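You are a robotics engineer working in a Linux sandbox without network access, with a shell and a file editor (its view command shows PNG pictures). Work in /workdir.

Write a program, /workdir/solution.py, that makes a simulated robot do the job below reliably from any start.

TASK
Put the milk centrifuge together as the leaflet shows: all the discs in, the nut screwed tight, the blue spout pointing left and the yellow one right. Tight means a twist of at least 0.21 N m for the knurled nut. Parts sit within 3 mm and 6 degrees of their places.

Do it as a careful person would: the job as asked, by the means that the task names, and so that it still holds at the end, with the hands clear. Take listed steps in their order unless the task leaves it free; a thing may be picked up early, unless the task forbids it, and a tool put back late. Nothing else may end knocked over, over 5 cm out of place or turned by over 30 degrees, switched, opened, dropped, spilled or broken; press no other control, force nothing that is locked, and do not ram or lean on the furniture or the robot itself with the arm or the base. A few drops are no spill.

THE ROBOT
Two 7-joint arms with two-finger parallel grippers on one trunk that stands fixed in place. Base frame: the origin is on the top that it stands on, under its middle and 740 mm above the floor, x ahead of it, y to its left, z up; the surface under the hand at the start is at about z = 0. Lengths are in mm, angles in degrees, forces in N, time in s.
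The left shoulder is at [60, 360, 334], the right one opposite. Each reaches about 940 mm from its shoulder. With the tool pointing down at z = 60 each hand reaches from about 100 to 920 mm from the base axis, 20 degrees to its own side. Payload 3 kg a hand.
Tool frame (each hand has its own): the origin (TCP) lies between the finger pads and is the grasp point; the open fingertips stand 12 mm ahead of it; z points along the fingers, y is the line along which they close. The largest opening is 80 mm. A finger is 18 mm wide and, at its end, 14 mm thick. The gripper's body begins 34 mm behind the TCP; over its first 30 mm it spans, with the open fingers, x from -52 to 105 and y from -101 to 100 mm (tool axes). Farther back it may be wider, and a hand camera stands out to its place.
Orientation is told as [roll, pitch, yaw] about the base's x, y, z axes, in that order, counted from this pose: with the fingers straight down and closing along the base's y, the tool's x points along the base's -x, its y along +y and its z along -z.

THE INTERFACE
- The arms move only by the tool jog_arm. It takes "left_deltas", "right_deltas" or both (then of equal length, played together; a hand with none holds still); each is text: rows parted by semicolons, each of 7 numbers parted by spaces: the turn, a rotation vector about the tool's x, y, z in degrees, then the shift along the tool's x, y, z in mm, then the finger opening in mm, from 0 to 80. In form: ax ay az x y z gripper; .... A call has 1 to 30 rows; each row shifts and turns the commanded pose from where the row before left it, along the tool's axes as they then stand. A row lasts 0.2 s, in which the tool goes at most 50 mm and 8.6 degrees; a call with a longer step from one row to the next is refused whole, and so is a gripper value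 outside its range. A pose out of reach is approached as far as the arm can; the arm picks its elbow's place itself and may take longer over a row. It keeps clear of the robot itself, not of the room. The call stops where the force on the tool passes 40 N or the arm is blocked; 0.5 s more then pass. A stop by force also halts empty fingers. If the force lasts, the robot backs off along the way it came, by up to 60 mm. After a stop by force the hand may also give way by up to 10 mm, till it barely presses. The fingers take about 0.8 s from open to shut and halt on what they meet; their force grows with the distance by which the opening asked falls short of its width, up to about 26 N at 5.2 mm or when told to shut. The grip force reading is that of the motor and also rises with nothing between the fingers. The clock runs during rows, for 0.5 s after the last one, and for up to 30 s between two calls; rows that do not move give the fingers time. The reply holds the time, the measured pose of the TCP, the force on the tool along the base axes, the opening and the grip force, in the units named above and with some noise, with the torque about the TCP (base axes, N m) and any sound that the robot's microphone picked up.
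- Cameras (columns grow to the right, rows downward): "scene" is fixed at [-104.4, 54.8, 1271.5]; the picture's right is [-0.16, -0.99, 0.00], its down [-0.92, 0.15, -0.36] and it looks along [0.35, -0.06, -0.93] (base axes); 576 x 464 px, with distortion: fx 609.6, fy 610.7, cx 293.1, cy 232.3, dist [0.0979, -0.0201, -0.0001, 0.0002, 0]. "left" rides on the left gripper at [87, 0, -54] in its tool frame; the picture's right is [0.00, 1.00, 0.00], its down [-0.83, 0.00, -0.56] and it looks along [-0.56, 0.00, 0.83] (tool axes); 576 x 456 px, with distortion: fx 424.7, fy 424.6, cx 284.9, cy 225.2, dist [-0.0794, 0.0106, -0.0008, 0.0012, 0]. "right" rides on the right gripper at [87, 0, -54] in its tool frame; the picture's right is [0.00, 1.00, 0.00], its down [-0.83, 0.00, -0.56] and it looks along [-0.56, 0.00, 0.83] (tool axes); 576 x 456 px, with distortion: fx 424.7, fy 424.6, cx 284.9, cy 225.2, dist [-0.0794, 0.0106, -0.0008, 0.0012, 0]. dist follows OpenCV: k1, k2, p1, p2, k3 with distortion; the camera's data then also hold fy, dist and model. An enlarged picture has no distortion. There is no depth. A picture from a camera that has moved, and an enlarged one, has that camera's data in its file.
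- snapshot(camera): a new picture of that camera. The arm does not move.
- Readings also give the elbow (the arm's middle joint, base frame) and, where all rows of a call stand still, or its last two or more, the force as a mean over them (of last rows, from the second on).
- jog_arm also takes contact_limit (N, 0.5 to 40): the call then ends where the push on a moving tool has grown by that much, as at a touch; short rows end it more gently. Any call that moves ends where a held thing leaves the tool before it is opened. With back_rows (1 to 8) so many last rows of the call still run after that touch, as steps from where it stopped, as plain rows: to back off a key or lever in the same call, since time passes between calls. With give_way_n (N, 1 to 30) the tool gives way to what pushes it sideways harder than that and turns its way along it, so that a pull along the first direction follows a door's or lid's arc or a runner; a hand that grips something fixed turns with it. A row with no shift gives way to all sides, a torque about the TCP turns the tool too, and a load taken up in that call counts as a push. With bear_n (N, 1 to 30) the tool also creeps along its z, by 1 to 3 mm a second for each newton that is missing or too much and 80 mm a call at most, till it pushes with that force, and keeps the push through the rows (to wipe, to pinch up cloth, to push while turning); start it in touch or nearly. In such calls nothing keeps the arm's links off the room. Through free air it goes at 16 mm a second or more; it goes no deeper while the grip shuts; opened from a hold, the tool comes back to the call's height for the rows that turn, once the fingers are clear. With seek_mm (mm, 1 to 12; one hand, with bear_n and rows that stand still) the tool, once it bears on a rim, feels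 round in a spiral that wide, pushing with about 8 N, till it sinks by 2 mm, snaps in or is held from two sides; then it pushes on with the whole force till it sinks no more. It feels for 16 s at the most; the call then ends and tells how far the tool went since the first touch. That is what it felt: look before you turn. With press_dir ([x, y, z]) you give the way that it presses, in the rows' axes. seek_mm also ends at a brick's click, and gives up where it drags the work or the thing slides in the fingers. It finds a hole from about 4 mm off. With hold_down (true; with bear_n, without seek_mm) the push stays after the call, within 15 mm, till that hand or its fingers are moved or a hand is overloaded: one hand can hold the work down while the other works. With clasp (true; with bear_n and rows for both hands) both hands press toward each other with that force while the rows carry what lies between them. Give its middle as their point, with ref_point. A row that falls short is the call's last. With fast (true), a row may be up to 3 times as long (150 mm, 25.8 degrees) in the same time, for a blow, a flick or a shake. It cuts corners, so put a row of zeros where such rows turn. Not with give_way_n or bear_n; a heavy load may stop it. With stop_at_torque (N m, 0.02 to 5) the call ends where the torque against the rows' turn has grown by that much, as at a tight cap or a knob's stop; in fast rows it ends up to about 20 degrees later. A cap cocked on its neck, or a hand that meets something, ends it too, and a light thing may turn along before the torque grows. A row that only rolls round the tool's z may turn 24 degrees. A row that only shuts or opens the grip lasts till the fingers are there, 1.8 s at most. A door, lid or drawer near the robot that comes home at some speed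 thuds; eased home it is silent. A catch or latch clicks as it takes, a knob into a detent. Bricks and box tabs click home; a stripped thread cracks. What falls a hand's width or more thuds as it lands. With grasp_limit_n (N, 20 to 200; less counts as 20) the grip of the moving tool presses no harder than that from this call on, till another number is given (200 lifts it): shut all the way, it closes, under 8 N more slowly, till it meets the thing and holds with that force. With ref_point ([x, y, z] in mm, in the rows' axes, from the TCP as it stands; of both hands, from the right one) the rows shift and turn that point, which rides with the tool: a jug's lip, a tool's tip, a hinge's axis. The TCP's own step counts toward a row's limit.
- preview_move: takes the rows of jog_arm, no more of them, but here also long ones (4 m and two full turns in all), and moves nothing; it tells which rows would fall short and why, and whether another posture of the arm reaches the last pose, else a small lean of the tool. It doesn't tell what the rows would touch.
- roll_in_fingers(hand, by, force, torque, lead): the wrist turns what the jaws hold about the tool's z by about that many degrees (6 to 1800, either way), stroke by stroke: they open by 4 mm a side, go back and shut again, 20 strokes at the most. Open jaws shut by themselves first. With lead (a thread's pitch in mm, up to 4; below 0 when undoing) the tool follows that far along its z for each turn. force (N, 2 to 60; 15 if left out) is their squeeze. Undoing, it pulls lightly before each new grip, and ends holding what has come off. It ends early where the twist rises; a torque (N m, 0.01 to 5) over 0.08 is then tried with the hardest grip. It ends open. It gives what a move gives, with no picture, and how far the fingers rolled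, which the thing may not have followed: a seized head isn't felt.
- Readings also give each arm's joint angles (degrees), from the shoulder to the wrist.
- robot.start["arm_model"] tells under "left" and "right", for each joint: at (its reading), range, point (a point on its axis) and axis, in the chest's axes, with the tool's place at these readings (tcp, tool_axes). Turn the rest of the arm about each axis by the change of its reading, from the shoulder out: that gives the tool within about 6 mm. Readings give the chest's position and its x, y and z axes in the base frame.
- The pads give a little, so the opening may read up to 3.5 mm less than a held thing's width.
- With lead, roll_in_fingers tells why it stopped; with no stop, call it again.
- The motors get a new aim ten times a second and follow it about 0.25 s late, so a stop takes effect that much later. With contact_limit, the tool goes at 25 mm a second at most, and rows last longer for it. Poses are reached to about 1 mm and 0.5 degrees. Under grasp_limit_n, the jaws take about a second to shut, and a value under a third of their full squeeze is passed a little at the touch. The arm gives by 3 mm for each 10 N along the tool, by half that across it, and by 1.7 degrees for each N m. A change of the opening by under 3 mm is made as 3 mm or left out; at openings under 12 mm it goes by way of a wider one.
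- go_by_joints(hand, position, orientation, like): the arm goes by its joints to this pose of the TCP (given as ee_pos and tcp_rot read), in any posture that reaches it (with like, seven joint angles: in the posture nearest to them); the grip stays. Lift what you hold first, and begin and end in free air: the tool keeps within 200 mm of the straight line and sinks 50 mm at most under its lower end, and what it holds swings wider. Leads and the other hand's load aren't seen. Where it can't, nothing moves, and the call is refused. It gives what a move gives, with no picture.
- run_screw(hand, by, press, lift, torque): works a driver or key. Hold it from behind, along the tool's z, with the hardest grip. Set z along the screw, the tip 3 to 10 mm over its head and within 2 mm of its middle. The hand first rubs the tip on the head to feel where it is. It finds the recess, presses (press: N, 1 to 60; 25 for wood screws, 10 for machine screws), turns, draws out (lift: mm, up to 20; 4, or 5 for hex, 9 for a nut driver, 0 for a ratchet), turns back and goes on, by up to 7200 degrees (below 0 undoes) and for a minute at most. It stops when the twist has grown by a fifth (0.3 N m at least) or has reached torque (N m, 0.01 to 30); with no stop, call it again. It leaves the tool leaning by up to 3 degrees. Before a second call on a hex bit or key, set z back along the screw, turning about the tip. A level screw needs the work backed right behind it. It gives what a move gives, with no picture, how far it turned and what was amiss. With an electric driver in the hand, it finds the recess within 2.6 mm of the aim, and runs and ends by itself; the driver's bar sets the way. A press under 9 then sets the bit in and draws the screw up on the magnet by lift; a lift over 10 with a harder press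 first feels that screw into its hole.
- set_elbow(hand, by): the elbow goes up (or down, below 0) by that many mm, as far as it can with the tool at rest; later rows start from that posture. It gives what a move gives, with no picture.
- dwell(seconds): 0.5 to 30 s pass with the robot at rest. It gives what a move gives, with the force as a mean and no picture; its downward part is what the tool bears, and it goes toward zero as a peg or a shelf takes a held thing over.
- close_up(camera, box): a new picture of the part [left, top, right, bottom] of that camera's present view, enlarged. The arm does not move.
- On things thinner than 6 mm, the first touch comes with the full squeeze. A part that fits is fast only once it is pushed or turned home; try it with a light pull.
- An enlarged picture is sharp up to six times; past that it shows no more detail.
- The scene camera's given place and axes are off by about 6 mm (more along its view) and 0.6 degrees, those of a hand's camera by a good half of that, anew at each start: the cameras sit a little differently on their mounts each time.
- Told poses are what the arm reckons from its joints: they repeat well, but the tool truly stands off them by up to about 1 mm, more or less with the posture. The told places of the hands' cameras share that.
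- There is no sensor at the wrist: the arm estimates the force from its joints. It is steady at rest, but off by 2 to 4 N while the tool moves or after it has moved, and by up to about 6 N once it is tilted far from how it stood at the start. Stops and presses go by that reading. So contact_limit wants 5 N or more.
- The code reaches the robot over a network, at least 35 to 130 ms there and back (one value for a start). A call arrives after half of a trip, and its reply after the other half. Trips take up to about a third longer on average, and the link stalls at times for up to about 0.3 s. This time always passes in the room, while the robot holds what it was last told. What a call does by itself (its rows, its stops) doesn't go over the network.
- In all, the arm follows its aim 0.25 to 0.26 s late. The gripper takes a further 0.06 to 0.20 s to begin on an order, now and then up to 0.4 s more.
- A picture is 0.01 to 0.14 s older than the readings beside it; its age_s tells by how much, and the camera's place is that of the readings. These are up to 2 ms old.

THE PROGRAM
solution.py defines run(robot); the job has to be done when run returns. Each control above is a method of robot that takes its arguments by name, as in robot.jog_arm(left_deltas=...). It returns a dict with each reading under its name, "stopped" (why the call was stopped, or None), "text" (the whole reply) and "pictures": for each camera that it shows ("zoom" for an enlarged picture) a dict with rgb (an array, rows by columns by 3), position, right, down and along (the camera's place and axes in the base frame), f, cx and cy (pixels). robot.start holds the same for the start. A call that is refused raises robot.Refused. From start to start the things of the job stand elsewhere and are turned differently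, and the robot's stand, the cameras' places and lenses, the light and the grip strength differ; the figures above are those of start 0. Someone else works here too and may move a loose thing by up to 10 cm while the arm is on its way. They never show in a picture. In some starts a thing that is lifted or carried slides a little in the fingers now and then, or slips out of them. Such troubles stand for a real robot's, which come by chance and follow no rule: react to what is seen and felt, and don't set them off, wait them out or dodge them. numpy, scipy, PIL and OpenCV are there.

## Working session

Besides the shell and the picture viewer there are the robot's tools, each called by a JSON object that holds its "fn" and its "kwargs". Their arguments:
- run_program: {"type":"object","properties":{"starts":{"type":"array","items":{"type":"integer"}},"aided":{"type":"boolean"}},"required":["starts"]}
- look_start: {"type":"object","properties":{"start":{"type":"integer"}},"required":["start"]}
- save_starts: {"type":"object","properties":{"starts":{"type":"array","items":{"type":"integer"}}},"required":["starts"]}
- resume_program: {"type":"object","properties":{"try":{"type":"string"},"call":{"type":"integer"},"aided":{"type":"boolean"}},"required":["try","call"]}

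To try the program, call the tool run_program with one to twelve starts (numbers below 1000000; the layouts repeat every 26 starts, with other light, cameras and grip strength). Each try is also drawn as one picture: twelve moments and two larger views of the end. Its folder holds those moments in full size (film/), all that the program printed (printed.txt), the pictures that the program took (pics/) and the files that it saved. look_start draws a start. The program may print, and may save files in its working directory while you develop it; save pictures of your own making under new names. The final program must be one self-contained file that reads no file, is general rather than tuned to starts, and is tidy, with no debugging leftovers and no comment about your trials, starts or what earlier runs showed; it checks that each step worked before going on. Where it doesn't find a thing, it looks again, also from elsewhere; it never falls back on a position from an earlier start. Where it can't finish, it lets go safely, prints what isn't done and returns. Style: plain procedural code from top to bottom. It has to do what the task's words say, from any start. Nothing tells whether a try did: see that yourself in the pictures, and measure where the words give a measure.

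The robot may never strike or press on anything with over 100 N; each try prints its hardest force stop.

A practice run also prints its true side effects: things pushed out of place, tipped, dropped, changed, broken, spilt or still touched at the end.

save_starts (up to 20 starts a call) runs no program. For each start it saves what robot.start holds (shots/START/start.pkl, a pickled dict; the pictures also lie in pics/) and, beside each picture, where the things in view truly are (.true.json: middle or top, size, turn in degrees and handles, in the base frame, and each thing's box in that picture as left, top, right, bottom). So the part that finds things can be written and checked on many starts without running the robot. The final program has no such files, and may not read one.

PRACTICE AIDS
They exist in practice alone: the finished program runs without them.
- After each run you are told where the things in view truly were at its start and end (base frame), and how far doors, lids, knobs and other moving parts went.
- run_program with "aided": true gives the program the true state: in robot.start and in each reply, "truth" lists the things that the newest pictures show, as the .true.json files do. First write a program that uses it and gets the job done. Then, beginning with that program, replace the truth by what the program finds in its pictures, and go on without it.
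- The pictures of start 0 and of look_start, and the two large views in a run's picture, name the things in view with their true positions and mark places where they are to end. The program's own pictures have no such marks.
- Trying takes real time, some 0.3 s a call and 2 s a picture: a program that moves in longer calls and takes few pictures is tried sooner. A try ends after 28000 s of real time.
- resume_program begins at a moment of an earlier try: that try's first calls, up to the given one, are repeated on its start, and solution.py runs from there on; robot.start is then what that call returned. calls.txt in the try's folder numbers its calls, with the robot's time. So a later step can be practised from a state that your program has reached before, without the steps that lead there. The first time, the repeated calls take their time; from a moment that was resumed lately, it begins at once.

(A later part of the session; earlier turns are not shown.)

```bash
cd /workdir && ls && wc -l src/*.py && cat build.py && cat src/a_head.py src/b_parts.py src/c_arm.py
```

```text
ba0.py
ba1.py
build.py
cal0.pkl
hard.pkl
kin.py
lab.py
look1.py
look2.py
mini.py
mont.py
off.py
pics
prof.py
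refine.py
runs
shots
show.py
solution.py
src
start0
t1.py
t10.py
t11.py
t12.py
t13.py
t14.py
t15.py
t16.py
t17.py
t18.py
t19.py
t2.py
t20.py
t21.py
t22.py
t23.py
t24.py
t25.py
t3.py
t4.py
t5.py
t6.py
t7.py
t8.py
t9.py
t_survey.py
tl.py
v
x_oracle.py
   86 src/a_head.py
  138 src/b_parts.py
  210 src/c_arm.py
  153 src/d_vision.py
  167 src/e_survey.py
  180 src/f_motion.py
  127 src/g_task.py
  358 src/h_pick.py
  143 src/i_place.py
   85 src/z_dev.py
 1647 total
"""build.py [stop_after] [run call]: writes the development solution.py"""
import sys,pickle,glob
s=''.join(open(f).read() for f in sorted(glob.glob('src/*.py')))
a=sys.argv[1:]
s+='\n\nSTOP_AFTER = %d\n'%(int(a[0]) if a else 99)
if len(a)>1:
    st=pickle.load(open(glob.glob(f'runs/{a[1]}*/log.pkl')[0],'rb'))['states']
    s+='RESUME = (%d, %r)\n'%(int(a[2]),st[int(a[2])])
else: s+='RESUME = None\n'
open('solution.py','w').write(s)
"""Puts the milk centrifuge together.

The hand cameras are calibrated on the bolted-down machine, the table is surveyed, and then each
part in turn is measured from close by, picked up, measured again in the fingers, lowered onto
the machine by touch and checked where it sits. Lengths are in mm, angles in degrees.
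"""
from contextlib import suppress
from types import SimpleNamespace as Record

import cv2
import numpy as np
from scipy.optimize import least_squares
from scipy.spatial.transform import Rotation

HANDS = ('left', 'right')
OTHER = {'left': 'right', 'right': 'left'}
X, Y, Z = np.eye(3)

# What the program knows at the moment; run() fills it.
now = Record()


# ---------------------------------------------------------------- geometry

def turn(axis, degrees):
    """Rotation matrices about a base axis (0, 1 or 2)."""
    a = np.radians(np.asarray(degrees, float))
    i, j = (axis + 1) % 3, (axis + 2) % 3
    R = np.zeros(a.shape + (3, 3))
    R[..., axis, axis] = 1
    R[..., i, i] = R[..., j, j] = np.cos(a)
    R[..., j, i] = np.sin(a)
    R[..., i, j] = -np.sin(a)
    return R


def spin(vector):
    return Rotation.from_rotvec(vector, degrees=True).as_matrix()


def spin_of(R):
    return Rotation.from_matrix(R).as_rotvec(degrees=True)


def pose(place, R=np.eye(3)):
    T = np.eye(4)
    T[:3, :3], T[:3, 3] = R, place
    return T


def apply(T, points):
    return np.asarray(points, float) @ T[:3, :3].T + T[:3, 3]


def raised(T, height):
    return pose(T[:3, 3] + height * Z, T[:3, :3])


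def heading(degrees):
    return turn(2, degrees)[..., 0]


def yaw_of(T):
    return np.degrees(np.arctan2(T[1, 0], T[0, 0]))


def tilt_of(T):
    return np.degrees(np.arccos(min(T[2, 2], 1.0)))


def wrap(degrees, period=360):
    return (degrees + period / 2) % period - period / 2


def length(v):
    return np.linalg.norm(v, axis=-1)


def unit(v):
    return v / (length(v)[..., None] + 1e-12)


def apart(A, B):
    """The level distance between two poses."""
    return length(A[:2, 3] - B[:2, 3])



# ---------------------------------------------------------------- the parts

CORNERS = np.array([(x, y, z) for x in (-1, 1) for y in (-1, 1) for z in (-1, 1)], float)
BAR_EDGES = [(a, b) for a in range(8) for b in range(a) if length(CORNERS[a] - CORNERS[b]) == 2]


def bar(middle, slope, half, taper=0.0):
    """A spout, handle or sheet that runs along x: its pose, its half sizes and its corners."""
    T, corners = pose(middle, turn(1, slope)), CORNERS * half
    corners[:, 1] -= taper * CORNERS[:, 0] * CORNERS[:, 1]
    return Record(pose=T, half=np.array(half), taper=taper, corners=apply(T, corners))


def shape(colour, patch, profile, bars=()):
    """A turned part, from its section as (radius, height) corners.

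    Its colour shows from above on the patch: a circle (radius, height), or else some points.
    """
    profile, patch = np.array(profile, float), np.array(patch, float)
    if patch.ndim == 1:
        patch = patch[0] * heading(np.arange(0, 360, 45)) + patch[1] * Z
    radius, height = profile.max(0)
    solid = np.zeros((int(height * 4) + 4, int(radius * 4) + 4), np.uint8)
    cv2.fillPoly(solid, [np.round(profile * 4 + (0, 1)).astype(np.int32)], 1)
    return Record(colour=colour, patch=patch, profile=profile, bars=bars, radius=radius, height=height,
                  solid=cv2.erode(solid, np.ones((3, 3))) > 0)


PARTS = {
    'machine': shape('green', (25, 72), [
        (0, 0), (52, 0), (52, 66), (44.4, 72), (44.4, 76.8), (41, 78.6), (41, 72), (10, 72), (10, 81.6),
        (5, 81.6), (5, 156), (3.2, 158), (0, 158)]),
    'base': shape('grey', (20, 10), [
        (5.4, 0), (36, 0), (36, 6), (29.5, 6), (29.5, 8.6), (28, 10), (9.5, 10), (9.5, 54), (7.5, 56),
        (5.4, 56)]),
    'ring': shape('red', (32.7, 8), [(30, 1), (35.5, 1), (35.5, 7.3), (30.2, 7.3)]),
    'cone': shape('black', (21, 9), [
        (10, 0), (28, 0), (28, 1.6), (17, 12.8), (13.2, 12.8), (13.2, 46), (11.6, 47.5), (10, 47.5)]),
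    'disc': shape('grey', (20, 11), [(29, 0), (29, 2.4), (18, 13.4), (13.6, 13.4), (13.6, 11), (17, 11)]),
    'brass disc': shape('gold', (23, 9), [
        (29, 0), (29, 2.6), (18, 13.6), (18, 22), (13.6, 22), (13.6, 11), (17, 11)]),
    'hood': shape('grey', (14, 52), [
        (5.4, 40), (36, 0), (36, 30), (22, 42), (22, 51), (20.8, 52), (5.4, 52)]),
    'nut': shape('gold', (10, 14), [(5.2, 0), (15.5, 0), (15.5, 11.8), (14.5, 12.9), (13.6, 14), (5.2, 14)]),
    'blue spout': shape('blue', (47, 52), [(45.4, -1), (48.6, -1), (48.6, 50.5), (46.4, 50.7), (45.4, 49.2)],
                        [bar((75, 0, 23.5), 6, (28, 10.9, 6.8), 1.4)]),
    'yellow spout': shape('gold', (47, 38), [
        (41.4, -1), (44.5, -1), (44.5, 4.6), (48.6, 4.6), (48.6, 36.5), (46.4, 36.7), (45.4, 35.2), (45.4, 8), (41.4, 8)],
                          [bar((75, 0, 23.5), 6, (28, 10.9, 6.8), 1.4)]),
    'chamber': shape('grey', (22, 18), [
        (0, -1), (44.5, -1), (44.5, 4.6), (48.6, 4.6), (48.6, 40.5), (46.4, 40.7), (45.4, 39.2), (45.4, 17), (3, 17), (3, 31),
        (0, 31)]),
    'float': shape('red', (15, 16), [(4, 0), (23, 0), (24.8, 2), (24.8, 14), (22.9, 16), (6, 16), (4, 14)]),
    'tank': shape('grey', (28, 11), [
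        (7.5, 0), (44.5, 0), (44.5, 5), (48.2, 5), (48.2, 9), (68.2, 31.2), (75, 72), (71.2, 72), (65, 33.8),
        (44.8, 10.8), (10.8, 10.8), (10.8, 23), (8.7, 23), (7.5, 21)]),
    'tap': shape('dark', [(x, 0, 75) for x in (-16, -8, 8, 16)] + [(0, 0, z) for z in (8, 15, 30, 45, 60)], [
        (0, 0), (6.6, 0), (6.6, 12.5), (10, 12.5), (10, 16.4), (3.9, 16.4), (3.9, 69), (0, 69)],
                 [bar((0, 0, 75.1), 0, (21, 6.3, 5.9))]),
    'leaflet': shape('grey', (0, 0), [(0, 0), (0, 1)],
                     [bar((69.5, 0, 133.5), -62.5, (150.5, 210, 0.1))]),
}
ORDER = ['base', 'ring', 'cone'] + ['disc'] * 7 + [
    'brass disc', 'hood', 'nut', 'blue spout', 'yellow spout', 'chamber', 'float', 'tank', 'tap']
ON_PEG = 18.3
LYING = pose(6.3 * Z, turn(0, 93.5)) @ pose(-75 * Z)

# How a part is held: the fingertips' height over its foot and distance from its axis, the lean of
# the wall there, the width between the pads, and how much wider the fingers come to it.
# Then, on the machine: the height of its foot, and the height where its foot meets the guide.
FIELDS = ('tips', 'out', 'lean', 'width', 'spare', 'seat', 'entry')
HANDLING = {name: Record(**dict(zip(FIELDS, values))) for name, *values in [
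    ('base', 35, 0, 0, 19, 21, 82, 158),
    ('ring', 1.6, 32.75, 0, 5.5, 16, 87.6, 92),
    ('cone', 26, 0, 0, 26.4, 20, 92, 138),
    ('disc', -1.5, 0, 0, 58, 12, 95.2, 139.5),
    ('brass disc', 14.5, 0, 0, 36, 18, 119.5, 139.5),
    ('hood', 43, 0, 0, 44, 18, 96, 118),
    ('nut', 2, 0, 0, 32, 16, 148, 158),
    ('blue spout', 36, 46.9, 0, 3.4, 16, 72, 79),
    ('yellow spout', 23, 46.9, 0, 3.4, 16, 118, 124),
    ('chamber', 27, 46.9, 0, 3.4, 16, 150, 156),
    ('float', 7, 0, 0, 50, 16, 168, 182),
    ('tank', 56, 73, 10, 2.6, 17, 186, 192),
    ('tap', 67, 0, 0, 13, 21, 197, 209)]}


def inside(part, points):
    """Which points, given in the part's own frame, lie within it."""
    rows, columns = part.solid.shape
    row = np.clip(points[..., 2] * 4 + 1.5, 0, rows - 1).astype(int)
    column = np.minimum(np.hypot(points[..., 0], points[..., 1]) * 4 + 0.5, columns - 1).astype(int)
    within = part.solid[row, column]
    for piece in part.bars:
        local = apply(np.linalg.inv(piece.pose), points)
        narrowing = piece.taper * local[..., :1] / piece.half[0] * Y
        within |= np.all(np.abs(local) + narrowing < piece.half - 0.3, -1)
    return within


def hidden(part, points, eye):
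    """Which points the part hides from the eye; all in the part's own frame."""
    middle, size = part.height / 2 * Z, np.hypot(part.radius, part.height / 2)
    size = max([size] + [length(piece.corners - middle).max() for piece in part.bars])
    rays = unit(eye - points)
    first = np.maximum(((middle - points) * rays).sum(-1) - size, 0.8)
    steps = first[:, None] + np.arange(0, 2 * size, 1.3)
    return inside(part, points[:, None] + steps[..., None] * rays[:, None]).any(1)


def outline(part, eye):
    """Points on the edges that the eye sees of a part, and the edges' directions there."""
    points, directions, lines = [], [], []
    for (r, z), (r2, z2) in zip(part.profile, np.roll(part.profile, -1, 0)):
        if r > 0:
            angles = np.linspace(0, 360, int(np.clip(2.2 * r, 16, 72)), endpoint=False)
            points.append(r * heading(angles) + z * Z)
            directions.append(heading(angles + 90))
        if z2 > z + 5 and r > 0:
            cosine = (r + (r - r2) / (z2 - z) * (z - eye[2])) / (length(eye[:2]) + 1e-6)
            for side in (-1, 1) if abs(cosine) < 1 else ():
                out = heading(np.degrees(np.arctan2(eye[1], eye[0]) + side * np.arccos(cosine)))
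                lines.append((r * out + z * Z, r2 * out + z2 * Z))
    lines += [(piece.corners[a], piece.corners[b]) for piece in part.bars for a, b in BAR_EDGES]
    for a, b in lines:
        count = int(np.clip(length(b - a) / 3, 2, 24))
        points.append(a + (b - a) * ((np.arange(count) + 0.5) / count)[:, None])
        directions.append(np.tile(unit(b - a), (count, 1)))
    points, directions = np.vstack(points), np.vstack(directions)
    seen = ~hidden(part, points, eye)
    if part is PARTS['tap']:
        # Black all over, it shows nothing but its contour.
        rays = unit(points - eye)
        aside = unit(np.cross(rays, directions))
        seen &= ~(hidden(part, points + 100 * rays + 2 * aside, eye) & hidden(part, points + 100 * rays - 2 * aside, eye))
    return points[seen], directions[seen]

# ---------------------------------------------------------------- the arms

DOWN = np.diag([-1.0, 1.0, -1.0])
MIRROR = {'right': np.eye(3), 'left': np.diag([1.0, -1.0, 1.0])}
SHOULDER = np.array([60.0, -360.0, 334.0])
UPPER_ARM, FOREARM, WRIST = np.array([[82.5, 0, 316], [-82.5, 0, 384], [-88, 0, 207]])
RESTING = np.array([-15.0, -28, 0, 105, 0, 103, -15])
FINGER_AHEAD = 12.0

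# Balls (link, x, y, z, radius) that cover an arm; link 6 is the tool.
BALLS = np.array(
    [(1, 0, y, 0, 58) for y in (-70, 0, 70)]
    + [(0, 0, y, -70, 56) for y in (-35, 35)]
    + [(2, x, 0, z, 62) for x, z in ((0, 90), (0, 170), (30, 240))]
    + [(3, 0, y, 0, 60) for y in (-55, 55)]
    + [(4, 0, 0, z, 58) for z in (-290, -220)]
    + [(4, 0, y, z, 40) for y in (-80, 80) for z in (-140, -70)]
    + [(4, 0, y, 0, 52) for y in (-75, 0, 75)]
    + [(6, 0, 0, z, 47) for z in (-245, -200, -160, -125)]
    + [(6, 0, y, -120, 26) for y in (-72, 72)]
    + [(6, 0, y, z, 23) for y in (-80, -48, -16, 16, 48, 80) for z in (-55, -85)]
    + [(6, -34, y, z, 18) for y in (-12, 12) for z in (-55, -80)]
    + [(6, 88, y, -56, 19) for y in (-6, 6)] + [(6, 52, 0, -78, 14)], float)
NEAR_BALLS, FAR_BALLS = slice(0, 8), slice(12, None)
HAND_BALLS = slice(19, None)
# Posts (x, y, radius, top) of which the robot keeps clear: its two feet and its mast.
ROBOT_POSTS = np.array([(x, y, r, top) for y in (-360, 360)
                        for x, r, top in ((60, 88, 250), (60, 104, 160), (-20, 110, 140))]
                       + [(-45, 0, 60, 1300), (0, 0, 75, 120)], float)


def pointing(yaw, pitch=0.0):
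    """The tool's axes with the fingers down; a pitch swings them toward the camera's side."""
    return turn(2, yaw) @ turn(1, pitch) @ DOWN


def links(hand, q):
    """The origins and axes of the seven links for joint angles q (..., 7)."""
    q = np.asarray(q, float)
    R = [turn(2, q[..., 0])]
    for k in range(1, 7):
        R.append(R[-1] @ turn(1 if k % 2 else 2, q[..., k]))
    shoulder = np.broadcast_to(SHOULDER, q.shape[:-1] + (3,))
    elbow = shoulder + R[2] @ UPPER_ARM
    wrist = elbow + R[3] @ FOREARM
    origins = [shoulder, shoulder, shoulder, elbow, wrist, wrist, wrist + R[5] @ WRIST]
    M = MIRROR[hand]
    return np.stack(origins, -2) @ M, M @ np.stack(R, -3) @ M


def tool_at(hand, q):
    origins, axes = links(hand, q)
    return pose(origins[6], axes[6])


def postures(hand, T, last=np.arange(-204.0, 116, 5)):
    """All joint angles that put the tool at T, for the given angles of the last joint."""
    M = MIRROR[hand]
    R6 = M @ T[:3, :3] @ M @ turn(2, -last)
    reach = M @ T[:3, 3] - R6 @ WRIST - SHOULDER
    a, b = length(UPPER_ARM), length(FOREARM)
    bend = np.arctan2(UPPER_ARM[0], UPPER_ARM[2]) - np.arctan2(FOREARM[0], FOREARM[2])
    found = []
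    with np.errstate(invalid='ignore'):
        q4 = np.degrees(np.arccos((length(reach) ** 2 - a * a - b * b) / (2 * a * b)) + bend)
        d4, d6 = turn(1, -q4) @ UPPER_ARM + FOREARM, np.einsum('nji,nj->ni', R6, reach)
        twist = np.arcsin(-d6[:, 1] / d4[:, 0])
    for q5 in (twist, np.copysign(np.pi, twist) - twist):
        q6 = np.arctan2(d4[:, 0] * np.cos(q5), d4[:, 2]) - np.arctan2(d6[:, 0], d6[:, 2])
        q5, q6 = np.degrees(q5), wrap(np.degrees(q6) - 80) + 80
        R3 = R6 @ turn(1, -q6) @ turn(2, -q5) @ turn(1, -q4)
        for s in (1, -1):
            shoulder = [np.arctan2(s * R3[:, 1, 2], s * R3[:, 0, 2]),
                        s * np.arccos(np.clip(R3[:, 2, 2], -1, 1)),
                        np.arctan2(s * R3[:, 2, 1], -s * R3[:, 2, 0])]
            found.append(np.column_stack([*np.degrees(shoulder), q4, q5, q6, last]))
    q = np.vstack(found)
    return q[slack(q) > 0.5]


def slack(q):
    """How far the joints are from their ends."""
    return np.minimum(q - now.limits[:, 0], now.limits[:, 1] - q).min(-1)


def arm_balls(hand, q, extra=np.zeros((0, 4))):
    """The middles and radii of the balls round an arm and round what rides on its tool."""
    table = np.vstack([BALLS, np.column_stack([np.full(len(extra), 6), extra])])
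    origins, axes = links(hand, q)
    link = table[:, 0].astype(int)
    middles = origins[..., link, :] + np.einsum('...kij,kj->...ki', axes[..., link, :, :], table[:, 1:4])
    return middles, table[:, 4]


def finger_balls(opening):
    return np.array([(x, side * (opening / 2 + y), z, r) for side in (-1, 1) for x in (-4.5, 4.5)
                     for y, z, r in ((4, 7, 5), (10, 7, 5), (7, -2, 7), (12, -14, 8), (18, -26, 9))])


def post_gaps(middles, radii, posts):
    """The least gap between any ball and any upright post (x, y, radius, top)."""
    middles, posts = middles.astype(np.float32), posts.astype(np.float32)
    side = np.hypot(middles[..., 0, None] - posts[:, 0], middles[..., 1, None] - posts[:, 1]) - posts[:, 2]
    above = middles[..., 2, None] - posts[:, 3]
    gap = np.hypot(np.maximum(side, 0), np.maximum(above, 0)) + np.minimum(np.maximum(side, above), 0)
    return (gap.min(-1) - radii).min(-1)


def ball_gaps(middles, radii, others, other_radii):
    gap = length(middles[..., :, None, :] - others[..., None, :, :]) - other_radii
    return (gap.min(-1) - radii).min(-1)


def robot_gap(hand, middles, radii, other):
    """The least gap between an arm and the rest of the robot, with the other arm's joints given."""
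    far, far_radii = middles[..., FAR_BALLS, :], radii[FAR_BALLS]
    others = arm_balls(OTHER[hand], other, np.array([(0, y, -10, 26) for y in (-48, 0, 48)]))
    return np.minimum.reduce([
        ball_gaps(far, far_radii, middles[..., NEAR_BALLS, :], radii[NEAR_BALLS]) - 14,
        ball_gaps(middles[..., 5:, :], radii[5:], *others) - 14,
        post_gaps(middles[..., 6:, :], radii[6:], ROBOT_POSTS)])


def room_gap(middles, radii, posts):
    """The least gap between balls and the walls, the leaflet and the given posts."""
    gap = post_gaps(middles, radii, posts)
    for planes in now.solids:
        outside = (middles @ planes[:, :3].T - planes[:, 3]).max(-1)
        gap = np.minimum(gap, (outside - radii).min(-1))
    return gap


def gaps(hand, q, extra, posts, other=None):
    """For each posture: its gaps to the robot, to the room and to the table top."""
    middles, radii = arm_balls(hand, q, extra)
    moving, moving_radii = middles[..., 6:, :], radii[6:]
    other = joints(OTHER[hand]) if other is None else other
    return np.stack([robot_gap(hand, middles, radii, other), room_gap(moving, moving_radii, posts),
                     (moving[..., 2] - moving_radii).min(-1)], -1)


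def way(hand, goal, extra, posts):
    """Postures that lead from the present one to the goal in straight joint moves, or None.

    The way keeps a wide berth, and stays above all loose things, except near its two ends.
    """
    ends = np.array([joints(hand), goal])
    end_gaps, end_tools = gaps(hand, ends, extra, posts), links(hand, ends)[0][:, 6]

    def clear(a, b):
        q = np.linspace(a, b, int(np.abs(b - a).max() / 2.5) + 2)
        tools = links(hand, q)[0][:, 6]
        ramps = end_gaps - (1, 3, 3) + length(tools[:, None] - end_tools)[..., None] * (0.03, 0.1, 0.25)
        need = np.minimum(ramps.min(1), (8, 30, 105))
        return all(np.all(gaps(hand, q[k::3], extra, posts) >= need[k::3]) for k in range(min(3, len(q))))

    def shortened(route):
        short = [route[0]]
        while len(route) > 1:
            far = next(k for k in range(len(route) - 1, 0, -1) if k == 1 or clear(route[0], route[k]))
            short.append(route[far])
            route = route[far:]
        return short[1:]

    def above(q, height):
        options = postures(hand, raised(tool_at(hand, q), height), q[6] + np.arange(-12.0, 13, 3))
        return options[length(options - q).argmin()] if len(options) else q

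    if clear(*ends):
        return [goal]
    for height in (60, 130, 220, 320):
        top = end_tools[:, 2].min() + height
        route = [ends[0], *(above(q, max(top - p[2], 20)) for q, p in zip(ends, end_tools)), goal]
        if all(clear(a, b) for a, b in zip(route, route[1:])):
            return shortened(route)

    # Two trees of postures grow from the ends until they see each other.
    trees, parents = [[ends[0]], [goal]], [[None], [None]]
    low = np.maximum(ends.min(0) - (40, 40, 40, 60, 60, 50, 30), now.limits[:, 0] + 4)
    high = np.minimum(ends.max(0) + (40, 40, 40, 15, 60, 50, 30), now.limits[:, 1] - 4)
    for step in range(1500):
        side = step % 2
        aim = now.dice.uniform(low, high)
        near = length(np.array(trees[side]) - aim).argmin()
        start = trees[side][near]
        new = start + (aim - start) * min(1, now.dice.uniform(15, 70) / length(aim - start))
        if not clear(start, new):
            continue
        trees[side].append(new)
        parents[side].append(near)
        match = length(np.array(trees[1 - side]) - new).argmin()
        if clear(new, trees[1 - side][match]):
            halves = [[], []]
            for s, k in ((side, len(trees[side]) - 1), (1 - side, match)):
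                while k is not None:
                    halves[s].append(trees[s][k])
                    k = parents[s][k]
            return shortened(halves[0][::-1] + halves[1])
    return None


def pieces(hand, a, b):
    """Splits a joint move until the tool's path is nearly straight in each piece."""
    path = links(hand, np.linspace(a, b, 15))[0][:, 6]
    line = np.linspace(path[0], path[-1], 15)
    if length(path - line).max() < 130 and path[:, 2].min() > line[:, 2].min() - 30:
        return [b]
    return pieces(hand, a, (a + b) / 2) + pieces(hand, (a + b) / 2, b)
```

```bash
cd /workdir && cat src/d_vision.py src/e_survey.py
```

```text
# ---------------------------------------------------------------- seeing

def nudge(x):
    """The small motion of six numbers: a shift and a turn."""
    return pose(x[:3], spin(x[3:6]))


def told_pose(picture):
    axes = np.column_stack([picture['right'], picture['down'], picture['along']])
    return pose(picture['position'], Rotation.from_matrix(axes).as_matrix())


def view_of(camera, picture):
    """A picture without distortion, with its edges and with the pixels that fingers leave free."""
    lens = np.array([[picture['f'], 0, picture['cx']], [0, picture.get('fy', picture['f']), picture['cy']],
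                     [0, 0, 1]], float)
    rgb = np.asarray(picture['rgb'], np.float32)
    maps = cv2.initUndistortRectifyMap(lens, np.array(picture.get('dist', np.zeros(5)), float), None, lens,
                                       rgb.shape[1::-1], cv2.CV_32FC1)
    rgb = np.maximum(cv2.remap(rgb, *maps, cv2.INTER_CUBIC, borderMode=cv2.BORDER_REPLICATE), 0)
    soft = cv2.GaussianBlur(12 * np.sqrt(rgb + 8), (0, 0), 0.8)
    dx, dy = cv2.Sobel(soft, cv2.CV_32F, 1, 0, scale=1 / 8), cv2.Sobel(soft, cv2.CV_32F, 0, 1, scale=1 / 8)
    slopes = np.dstack([(dx * dx).sum(2), (dx * dy).sum(2), (dy * dy).sum(2)])
    grain = np.sqrt(np.percentile(slopes[..., 0] + slopes[..., 2], 35))
    free = np.pad(np.ones(np.array(rgb.shape[:2]) - 6, np.uint8), 3)
    view = Record(camera=camera, rgb=rgb, lens=lens, told=told_pose(picture), slopes=slopes,
                  faint=1.5 + 1.5 * grain, free=free)
    if camera in HANDS:
        view.tool = view.told @ np.linalg.inv(now.mounts[camera])
        to_camera = np.linalg.inv(eye_of(view)) @ view.tool
        half = now.reading[camera + '_width'] / 2
        for side in (-1, 1):
            finger = [(x, side * (half + y), z) for x in (-11.5, 11.5)
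                      for y, z in ((-1.5, 14), (16, 14), (17, -4), (27, -20), (-1.5, -20))]
            hull = cv2.convexHull(np.round(pixels(view, apply(to_camera, finger))).astype(np.int32))
            cv2.fillConvexPoly(free, hull, 0)
    return view


def eye_of(view):
    """The pose of the camera that took a view."""
    return view.told @ now.corrections[view.camera]


def pixels(view, points):
    """Where points that are given in the camera's frame show in its picture."""
    image = points @ view.lens.T
    return image[..., :2] / np.maximum(image[..., 2:], 1)


def sample(image, places):
    places = np.clip(places, -9, 9999).astype(np.float32)
    return cv2.remap(image, places.reshape(len(places), -1, 2), None, cv2.INTER_LINEAR).reshape(
        places.shape[:-1] + image.shape[2:])


def edge_strength(view, slopes, nx, ny):
    """How surely (0 to 1) there is an edge that runs across the direction (nx, ny)."""
    across = slopes[..., 0] * nx * nx + 2 * slopes[..., 1] * nx * ny + slopes[..., 2] * ny * ny
    strength = np.sqrt(np.maximum(4 * across - 3 * (slopes[..., 0] + slopes[..., 2]), 0))
    return strength ** 2 / (strength + view.faint) / (strength + view.faint / 2)


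def edges_near(view, places, normals, offsets):
    """The strongest edges along each normal: their offsets in pixels and their strengths."""
    track = places[:, None] + offsets[:, None] * normals[:, None]
    sure = edge_strength(view, sample(view.slopes, track), normals[:, :1], normals[:, 1:])
    rise = cv2.GaussianBlur((sure / (1.001 - sure)).astype(np.float32), (5, 1), 1)
    before, here, after = rise[:, :-2], rise[:, 1:-1], rise[:, 2:]
    peak = (here > before) & (here >= after) & (sample(view.free, track[:, 1:-1]) > 0)
    where = offsets[1:-1] + 0.25 * (after - before) / np.maximum(2 * here - before - after, 1e-6)
    weight = np.where(peak, here / (1 + here), 0)
    best = np.argsort(-weight, 1)[:, :8]
    return np.take_along_axis(np.where(peak, where, 0), best, 1), np.take_along_axis(weight, best, 1)


def seen_edges(view, part, T, covers):
    """The edge points of a part (posed in the camera's frame) that show, with their normals."""
    eye = np.linalg.inv(T)[:3, 3]
    points, directions = outline(part, eye)
    for cover, C in covers:
        to_cover = np.linalg.inv(C) @ eye_of(view)
        seen = ~hidden(cover, apply(to_cover @ T, points), to_cover[:3, 3])
        points, directions = points[seen], directions[seen]
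    if len(points) == 0:
        return points, points[:, :2]
    places = pixels(view, apply(T, points))
    along = unit(pixels(view, apply(T, points + 0.1 * directions)) - places)
    seen = sample(view.free, places) > 0
    return points[seen], along[seen, ::-1] * (1, -1)


def match(views, part, placing, spread, covers=()):
    """Lays a part's edges over those of the views.

    placing(x, view) is the part's pose in the view's camera frame for the unknowns x, which lie
    about as far from zero as spread says. Covers (part, pose) may hide it. Gives x and the share
    of the edges that the pictures bear out.
    """
    spread = np.array(spread, float)
    x, support = np.zeros(len(spread)), 0.0
    for share, blurs in ((1, (2.5, 1.5)), (0.25, (1.5, 1.0, 0.7)), (0.03, (0.7, 0.6))):
        sights = []
        for view in views:
            points, normals = seen_edges(view, part, placing(x, view), covers)
            if len(points) > 10:
                places = [pixels(view, apply(placing(x + step, view), points))
                          for step in np.vstack([0 * x, np.diag(spread) / 50])]
                slope = ((np.array(places[1:]) - places[0]) * normals).sum(-1).T * 50
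                sights.append((view, places[0], normals, slope))
        if not sights:
            return x, 0.0
        slope = np.vstack([sight[3] for sight in sights])
        reach = np.ceil(min(2 * share * np.median(length(slope)), 60)) + 4
        offsets = np.arange(-reach, reach + 0.1, 0.5)
        where, weight = map(np.vstack, zip(*(edges_near(*sight[:3], offsets) for sight in sights)))
        rows = np.arange(len(slope))
        tries = share * now.dice.normal(size=(1500 if share > 0.1 else 20, len(x)))
        tries[0] = 0
        for blur in blurs:
            pulls = weight[:, None] * np.exp(-0.5 * ((offsets[:, None] - where[:, None]) / blur) ** 2)
            pull, target = pulls.max(-1), np.take_along_axis(where, pulls.argmax(-1), 1)
            pull[:, [0, -1]] = 0
            for _ in range(4):
                bins = np.clip(2 * (tries @ slope.T + reach) + 0.5, 0, len(offsets) - 1).astype(int)
                supports = pull[rows, bins].mean(1)
                order = np.argsort(0.004 * length(tries + x / spread) ** 2 - supports)[:40]
                best, support, bins = tries[order[0]], supports[order[0]], bins[order]
                weighted = (150 / len(rows) * pull[rows, bins])[..., None] * slope
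                tries = np.linalg.solve(
                    np.swapaxes(weighted, 1, 2) @ slope + np.eye(len(x)),
                    ((weighted * target[rows, bins][..., None]).sum(1) - x / spread)[..., None])[..., 0]
        x = x + best * spread
    return x, support


def locate(views, name, guess, spread, covers=(), axes=np.eye(3), pivot=np.zeros(3)):
    """A part's pose near the guess, and how well the views bear it out.

    The spread holds three shifts and three turns, along the axes and about the pivot, a point in
    the part's own frame.
    """
    free = np.flatnonzero(spread)
    frame = pose(apply(guess, pivot), axes)

    def moved(x):
        return frame @ nudge(x @ np.eye(6)[free]) @ np.linalg.inv(frame) @ guess

    x, support = match(views, PARTS[name], lambda x, view: np.linalg.inv(eye_of(view)) @ moved(x),
                       np.array(spread)[free], covers)
    return moved(x), support


# ---------------------------------------------------------------- finding things on the table

# Colours relative to the table top, as logarithms: red to green, blue to green, brightness.
COLOURS = [('grey', 0, 0, -0.2), ('grey', 0.03, -0.05, 0.5), ('black', 0.02, 0.02, -0.85),
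           ('red', 0.6, -0.22, -0.1), ('red', 1.1, -0.15, -0.3), ('gold', 0.26, -0.72, -0.2),
           ('wood', 0.25, -0.36, 0), ('blue', -0.33, 0.31, -0.1), ('green', -0.28, -0.24, -0.25)]
CELL, CHART_CORNER, CHART_SIZE = 2.0, np.array([40.0, -860.0]), (390, 860)


def table_colour(views):
    return np.median(np.vstack([view.rgb[::8, ::8].reshape(-1, 3) for view in views]), 0)


def colour_mask(view, colour):
    """Where a view has that colour; what is narrow and darker than its surroundings counts as dark."""
    if not hasattr(view, 'colours'):
        c = np.log((cv2.blur(view.rgb, (2, 2)) + 4) / (now.table[view.camera] + 4))
        c = np.dstack([c[..., 0] - c[..., 1], c[..., 2] - c[..., 1], c.mean(2)])
        view.colours = np.argmin([length((c - known[1:]) * (1, 1, 0.35)) for known in COLOURS], 0)
        around = cv2.morphologyEx(c[..., 2], cv2.MORPH_CLOSE, np.ones((35, 35)))
        view.dark = ((c[..., 2] < np.minimum(around - 0.16, 0)) & (length(c[..., :2]) < 0.3)).astype(np.float32)
    if colour == 'dark':
        return view.dark
    return np.array([known[0] == colour for known in COLOURS], np.float32)[view.colours]


def edge_mask(view, direction):
    """How surely an edge of about that direction in the picture lies at or next to each pixel."""
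    if not hasattr(view, 'edges'):
        view.edges = [cv2.dilate(edge_strength(view, view.slopes, -dy, dx).astype(np.float32), np.ones((3, 3)))
                      for dx, dy, _ in heading(np.arange(0, 180, 15))]
    return view.edges[round(np.degrees(np.arctan2(direction[1], direction[0])) / 15) % 12]


def chart(views, points, mask):
    """For each place on the table: the mean of mask(view, index) at the points, set out from there."""
    total = np.zeros(CHART_SIZE[::-1] + (2,), np.float32)
    for view in views:
        eye = eye_of(view)
        rays = np.array([(u, v, 1) for u in (0, view.free.shape[1]) for v in (0, view.free.shape[0])])
        rays = rays @ np.linalg.inv(view.lens).T @ eye[:3, :3].T
        cells = (eye[:2, 3] + rays[:, :2] * eye[2, 3] / np.maximum(-rays[:, 2:], 0.2) - CHART_CORNER) / CELL
        low, high = np.clip([cells.min(0), cells.max(0)], 0, CHART_SIZE).astype(int)
        free = view.free.astype(np.float32)
        for index, point in enumerate(points if np.all(high > low) else ()):
            origin = point + [*(CHART_CORNER + CELL * low), 0] - eye[:3, 3]
            warp = view.lens @ eye[:3, :3].T @ np.column_stack([CELL * X, CELL * Y, origin])
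            total[low[1]:high[1], low[0]:high[0]] += cv2.warpPerspective(
                cv2.merge([mask(view, index) * free, free]), warp, tuple(map(int, high - low)),
                flags=cv2.WARP_INVERSE_MAP | cv2.INTER_LINEAR)
    return total[..., 0] / np.maximum(total[..., 1], 0.8 * len(points))


def colour_chart(views, colour, points):
    masks = {id(view): colour_mask(view, colour) for view in views}
    return chart(views, points, lambda view, _: masks[id(view)])


def colour_share(views, part, T, points):
    """How much of the given points of a part has its colour."""
    right = seen = 0
    for view in views:
        places = pixels(view, apply(np.linalg.inv(eye_of(view)) @ T, points))
        right += (sample(colour_mask(view, part.colour), places) * sample(view.free, places)).sum()
        seen += sample(view.free, places).sum()
    return right / max(seen, 1)


def rests(name):
    """The poses in which a part may be met on the table, but for its place."""
    if name == 'tap':
        return [pose(0 * Z, turn(2, yaw)) @ T for T, yaws in ((np.eye(4), 180), (LYING, 360))
                for yaw in range(0, yaws, 12)]
    return [pose(height * Z) for height in ((0, ON_PEG) if 'disc' in name else (0,))]


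def proposals(views, name):
    """Poses at which the views show something like that part, best first."""
    part, found = PARTS[name], []
    for T in rests(name):
        points, directions = outline(part, apply(np.linalg.inv(T), (0.1, 0, 450)))
        points, directions = apply(T, points), directions @ T[:3, :3].T
        chosen = np.flatnonzero(np.abs(directions[:, 2]) < 0.2)
        if 'spout' in name:
            chosen = chosen[length(points[chosen, :2]) < part.radius + 0.1]
        chosen = now.dice.permutation(chosen)[:45]
        score = chart(views, points[chosen],
                      lambda view, index: edge_mask(view, directions[chosen[index]] @ view.told[:3, :3]))
        score *= np.minimum(colour_chart(views, part.colour, apply(T, part.patch)) + 0.3, 1)
        tops = np.argwhere((score == cv2.dilate(score, np.ones((9, 9)))) & (score > 0.15))
        found += [(score[j, i], pose([*(CHART_CORNER + CELL * np.array([i, j])), 0]) @ T) for j, i in tops]
    return [T for _, T in sorted(found, key=lambda item: -item[0])]


def showing(views, name, T):
    """The views that show a good share of the part."""
    part = PARTS[name]
    rim = np.vstack([part.radius * heading(np.arange(0, 360, 30)) + z * Z for z in (0, part.height)])
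    return [view for view in views
            if sample(view.free, pixels(view, apply(np.linalg.inv(eye_of(view)) @ T, rim))).mean() > 0.6]


def spout_yaw(views, name, T):
    """The way that a spout points, roughly, from its colour."""
    tube = PARTS[name].bars[0]
    top = apply(tube.pose, [(x, y, tube.half[2]) for x in (-10, 0, 10, 20) for y in (-8, 0, 8)])
    yaws = np.arange(0, 360, 3)
    shares = [colour_share(views, PARTS[name], T @ pose(0 * Z, turn(2, yaw)), top) for yaw in yaws]
    return yaws[np.argmax(sum(np.roll(shares, k) for k in range(-2, 3)))]


def examine(views, name, guess):
    """A thing of that name near the guess, with a score for how well the views bear it out."""
    views = showing(views, name, guess)
    part = PARTS[name]
    if 'spout' in name and views:
        guess = guess @ pose(0 * Z, turn(2, spout_yaw(views, name, guess)))
    spread = [2, 2, 0, 0, 0, 5 if part.bars else 0]
    if 'disc' in name and guess[2, 3] < ON_PEG - 5:
        spread[2:5] = 2.5, 7, 7
    T, support = locate(views, name, guess, spread, pivot=part.height / 2 * Z)
    share = max((colour_share([view], part, T, part.patch) for view in views), default=0)
    doubts = sum(other.name == name and apart(other.pose, T) < 15 for other in now.mistaken)
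    return Record(name=name, pose=T, support=support, score=support * min(share + 0.3, 1) * 0.75 ** doubts)


def overlaps(thing, others):
    middles = [apply(each.pose, PARTS[each.name].height / 2 * Z)[:2] for each in [thing, *others]]
    return any(length(middle - middles[0]) < 0.8 * max(PARTS[thing.name].radius, PARTS[other.name].radius, 25)
               for other, middle in zip(others, middles[1:]))


def find(views, names, known):
    """As many of the named things as the views show apart from the known ones."""
    options = []
    for name in dict.fromkeys(names):
        tried = []
        for T in proposals(views, name):
            guess = Record(name=name, pose=T)
            if len(tried) < 2 * names.count(name) + 4 and not overlaps(guess, known) and could_be(guess) and all(
                    apart(T, other) > 8 or abs(T[2, 3] - other[2, 3]) > 5 for other in tried):
                tried.append(T)
                options.append(examine(views, name, T))
    found = []
    for thing in sorted(options, key=lambda thing: -thing.score):
        wanted = names.count(thing.name) > sum(other.name == thing.name for other in found)
        if wanted and thing.score > 0.22 and not overlaps(thing, found) and could_be(thing):
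            found.append(thing)
    now.options=options
    return found


def in_the_open(T):
    """Whether a place lies on the free part of the table."""
    x, y, _ = apply(np.linalg.inv(now.leaflet), T[:3, 3])
    return (x < 0 or abs(y) > 210) and x < 200 and abs(y) < 635 and apart(T, now.machine) > 65


def could_be(thing):
    """Whether there is room for a thing where it seems to be."""
    if thing.name == 'tap':
        rod = apply(thing.pose, np.arange(4, 80, 10)[:, None] * Z)
        if room_gap(rod, np.full(len(rod), 4), np.vstack([now.fixtures, ROBOT_POSTS - (0, 0, 12, 0)])) < 0:
            return False
    return in_the_open(thing.pose)
```

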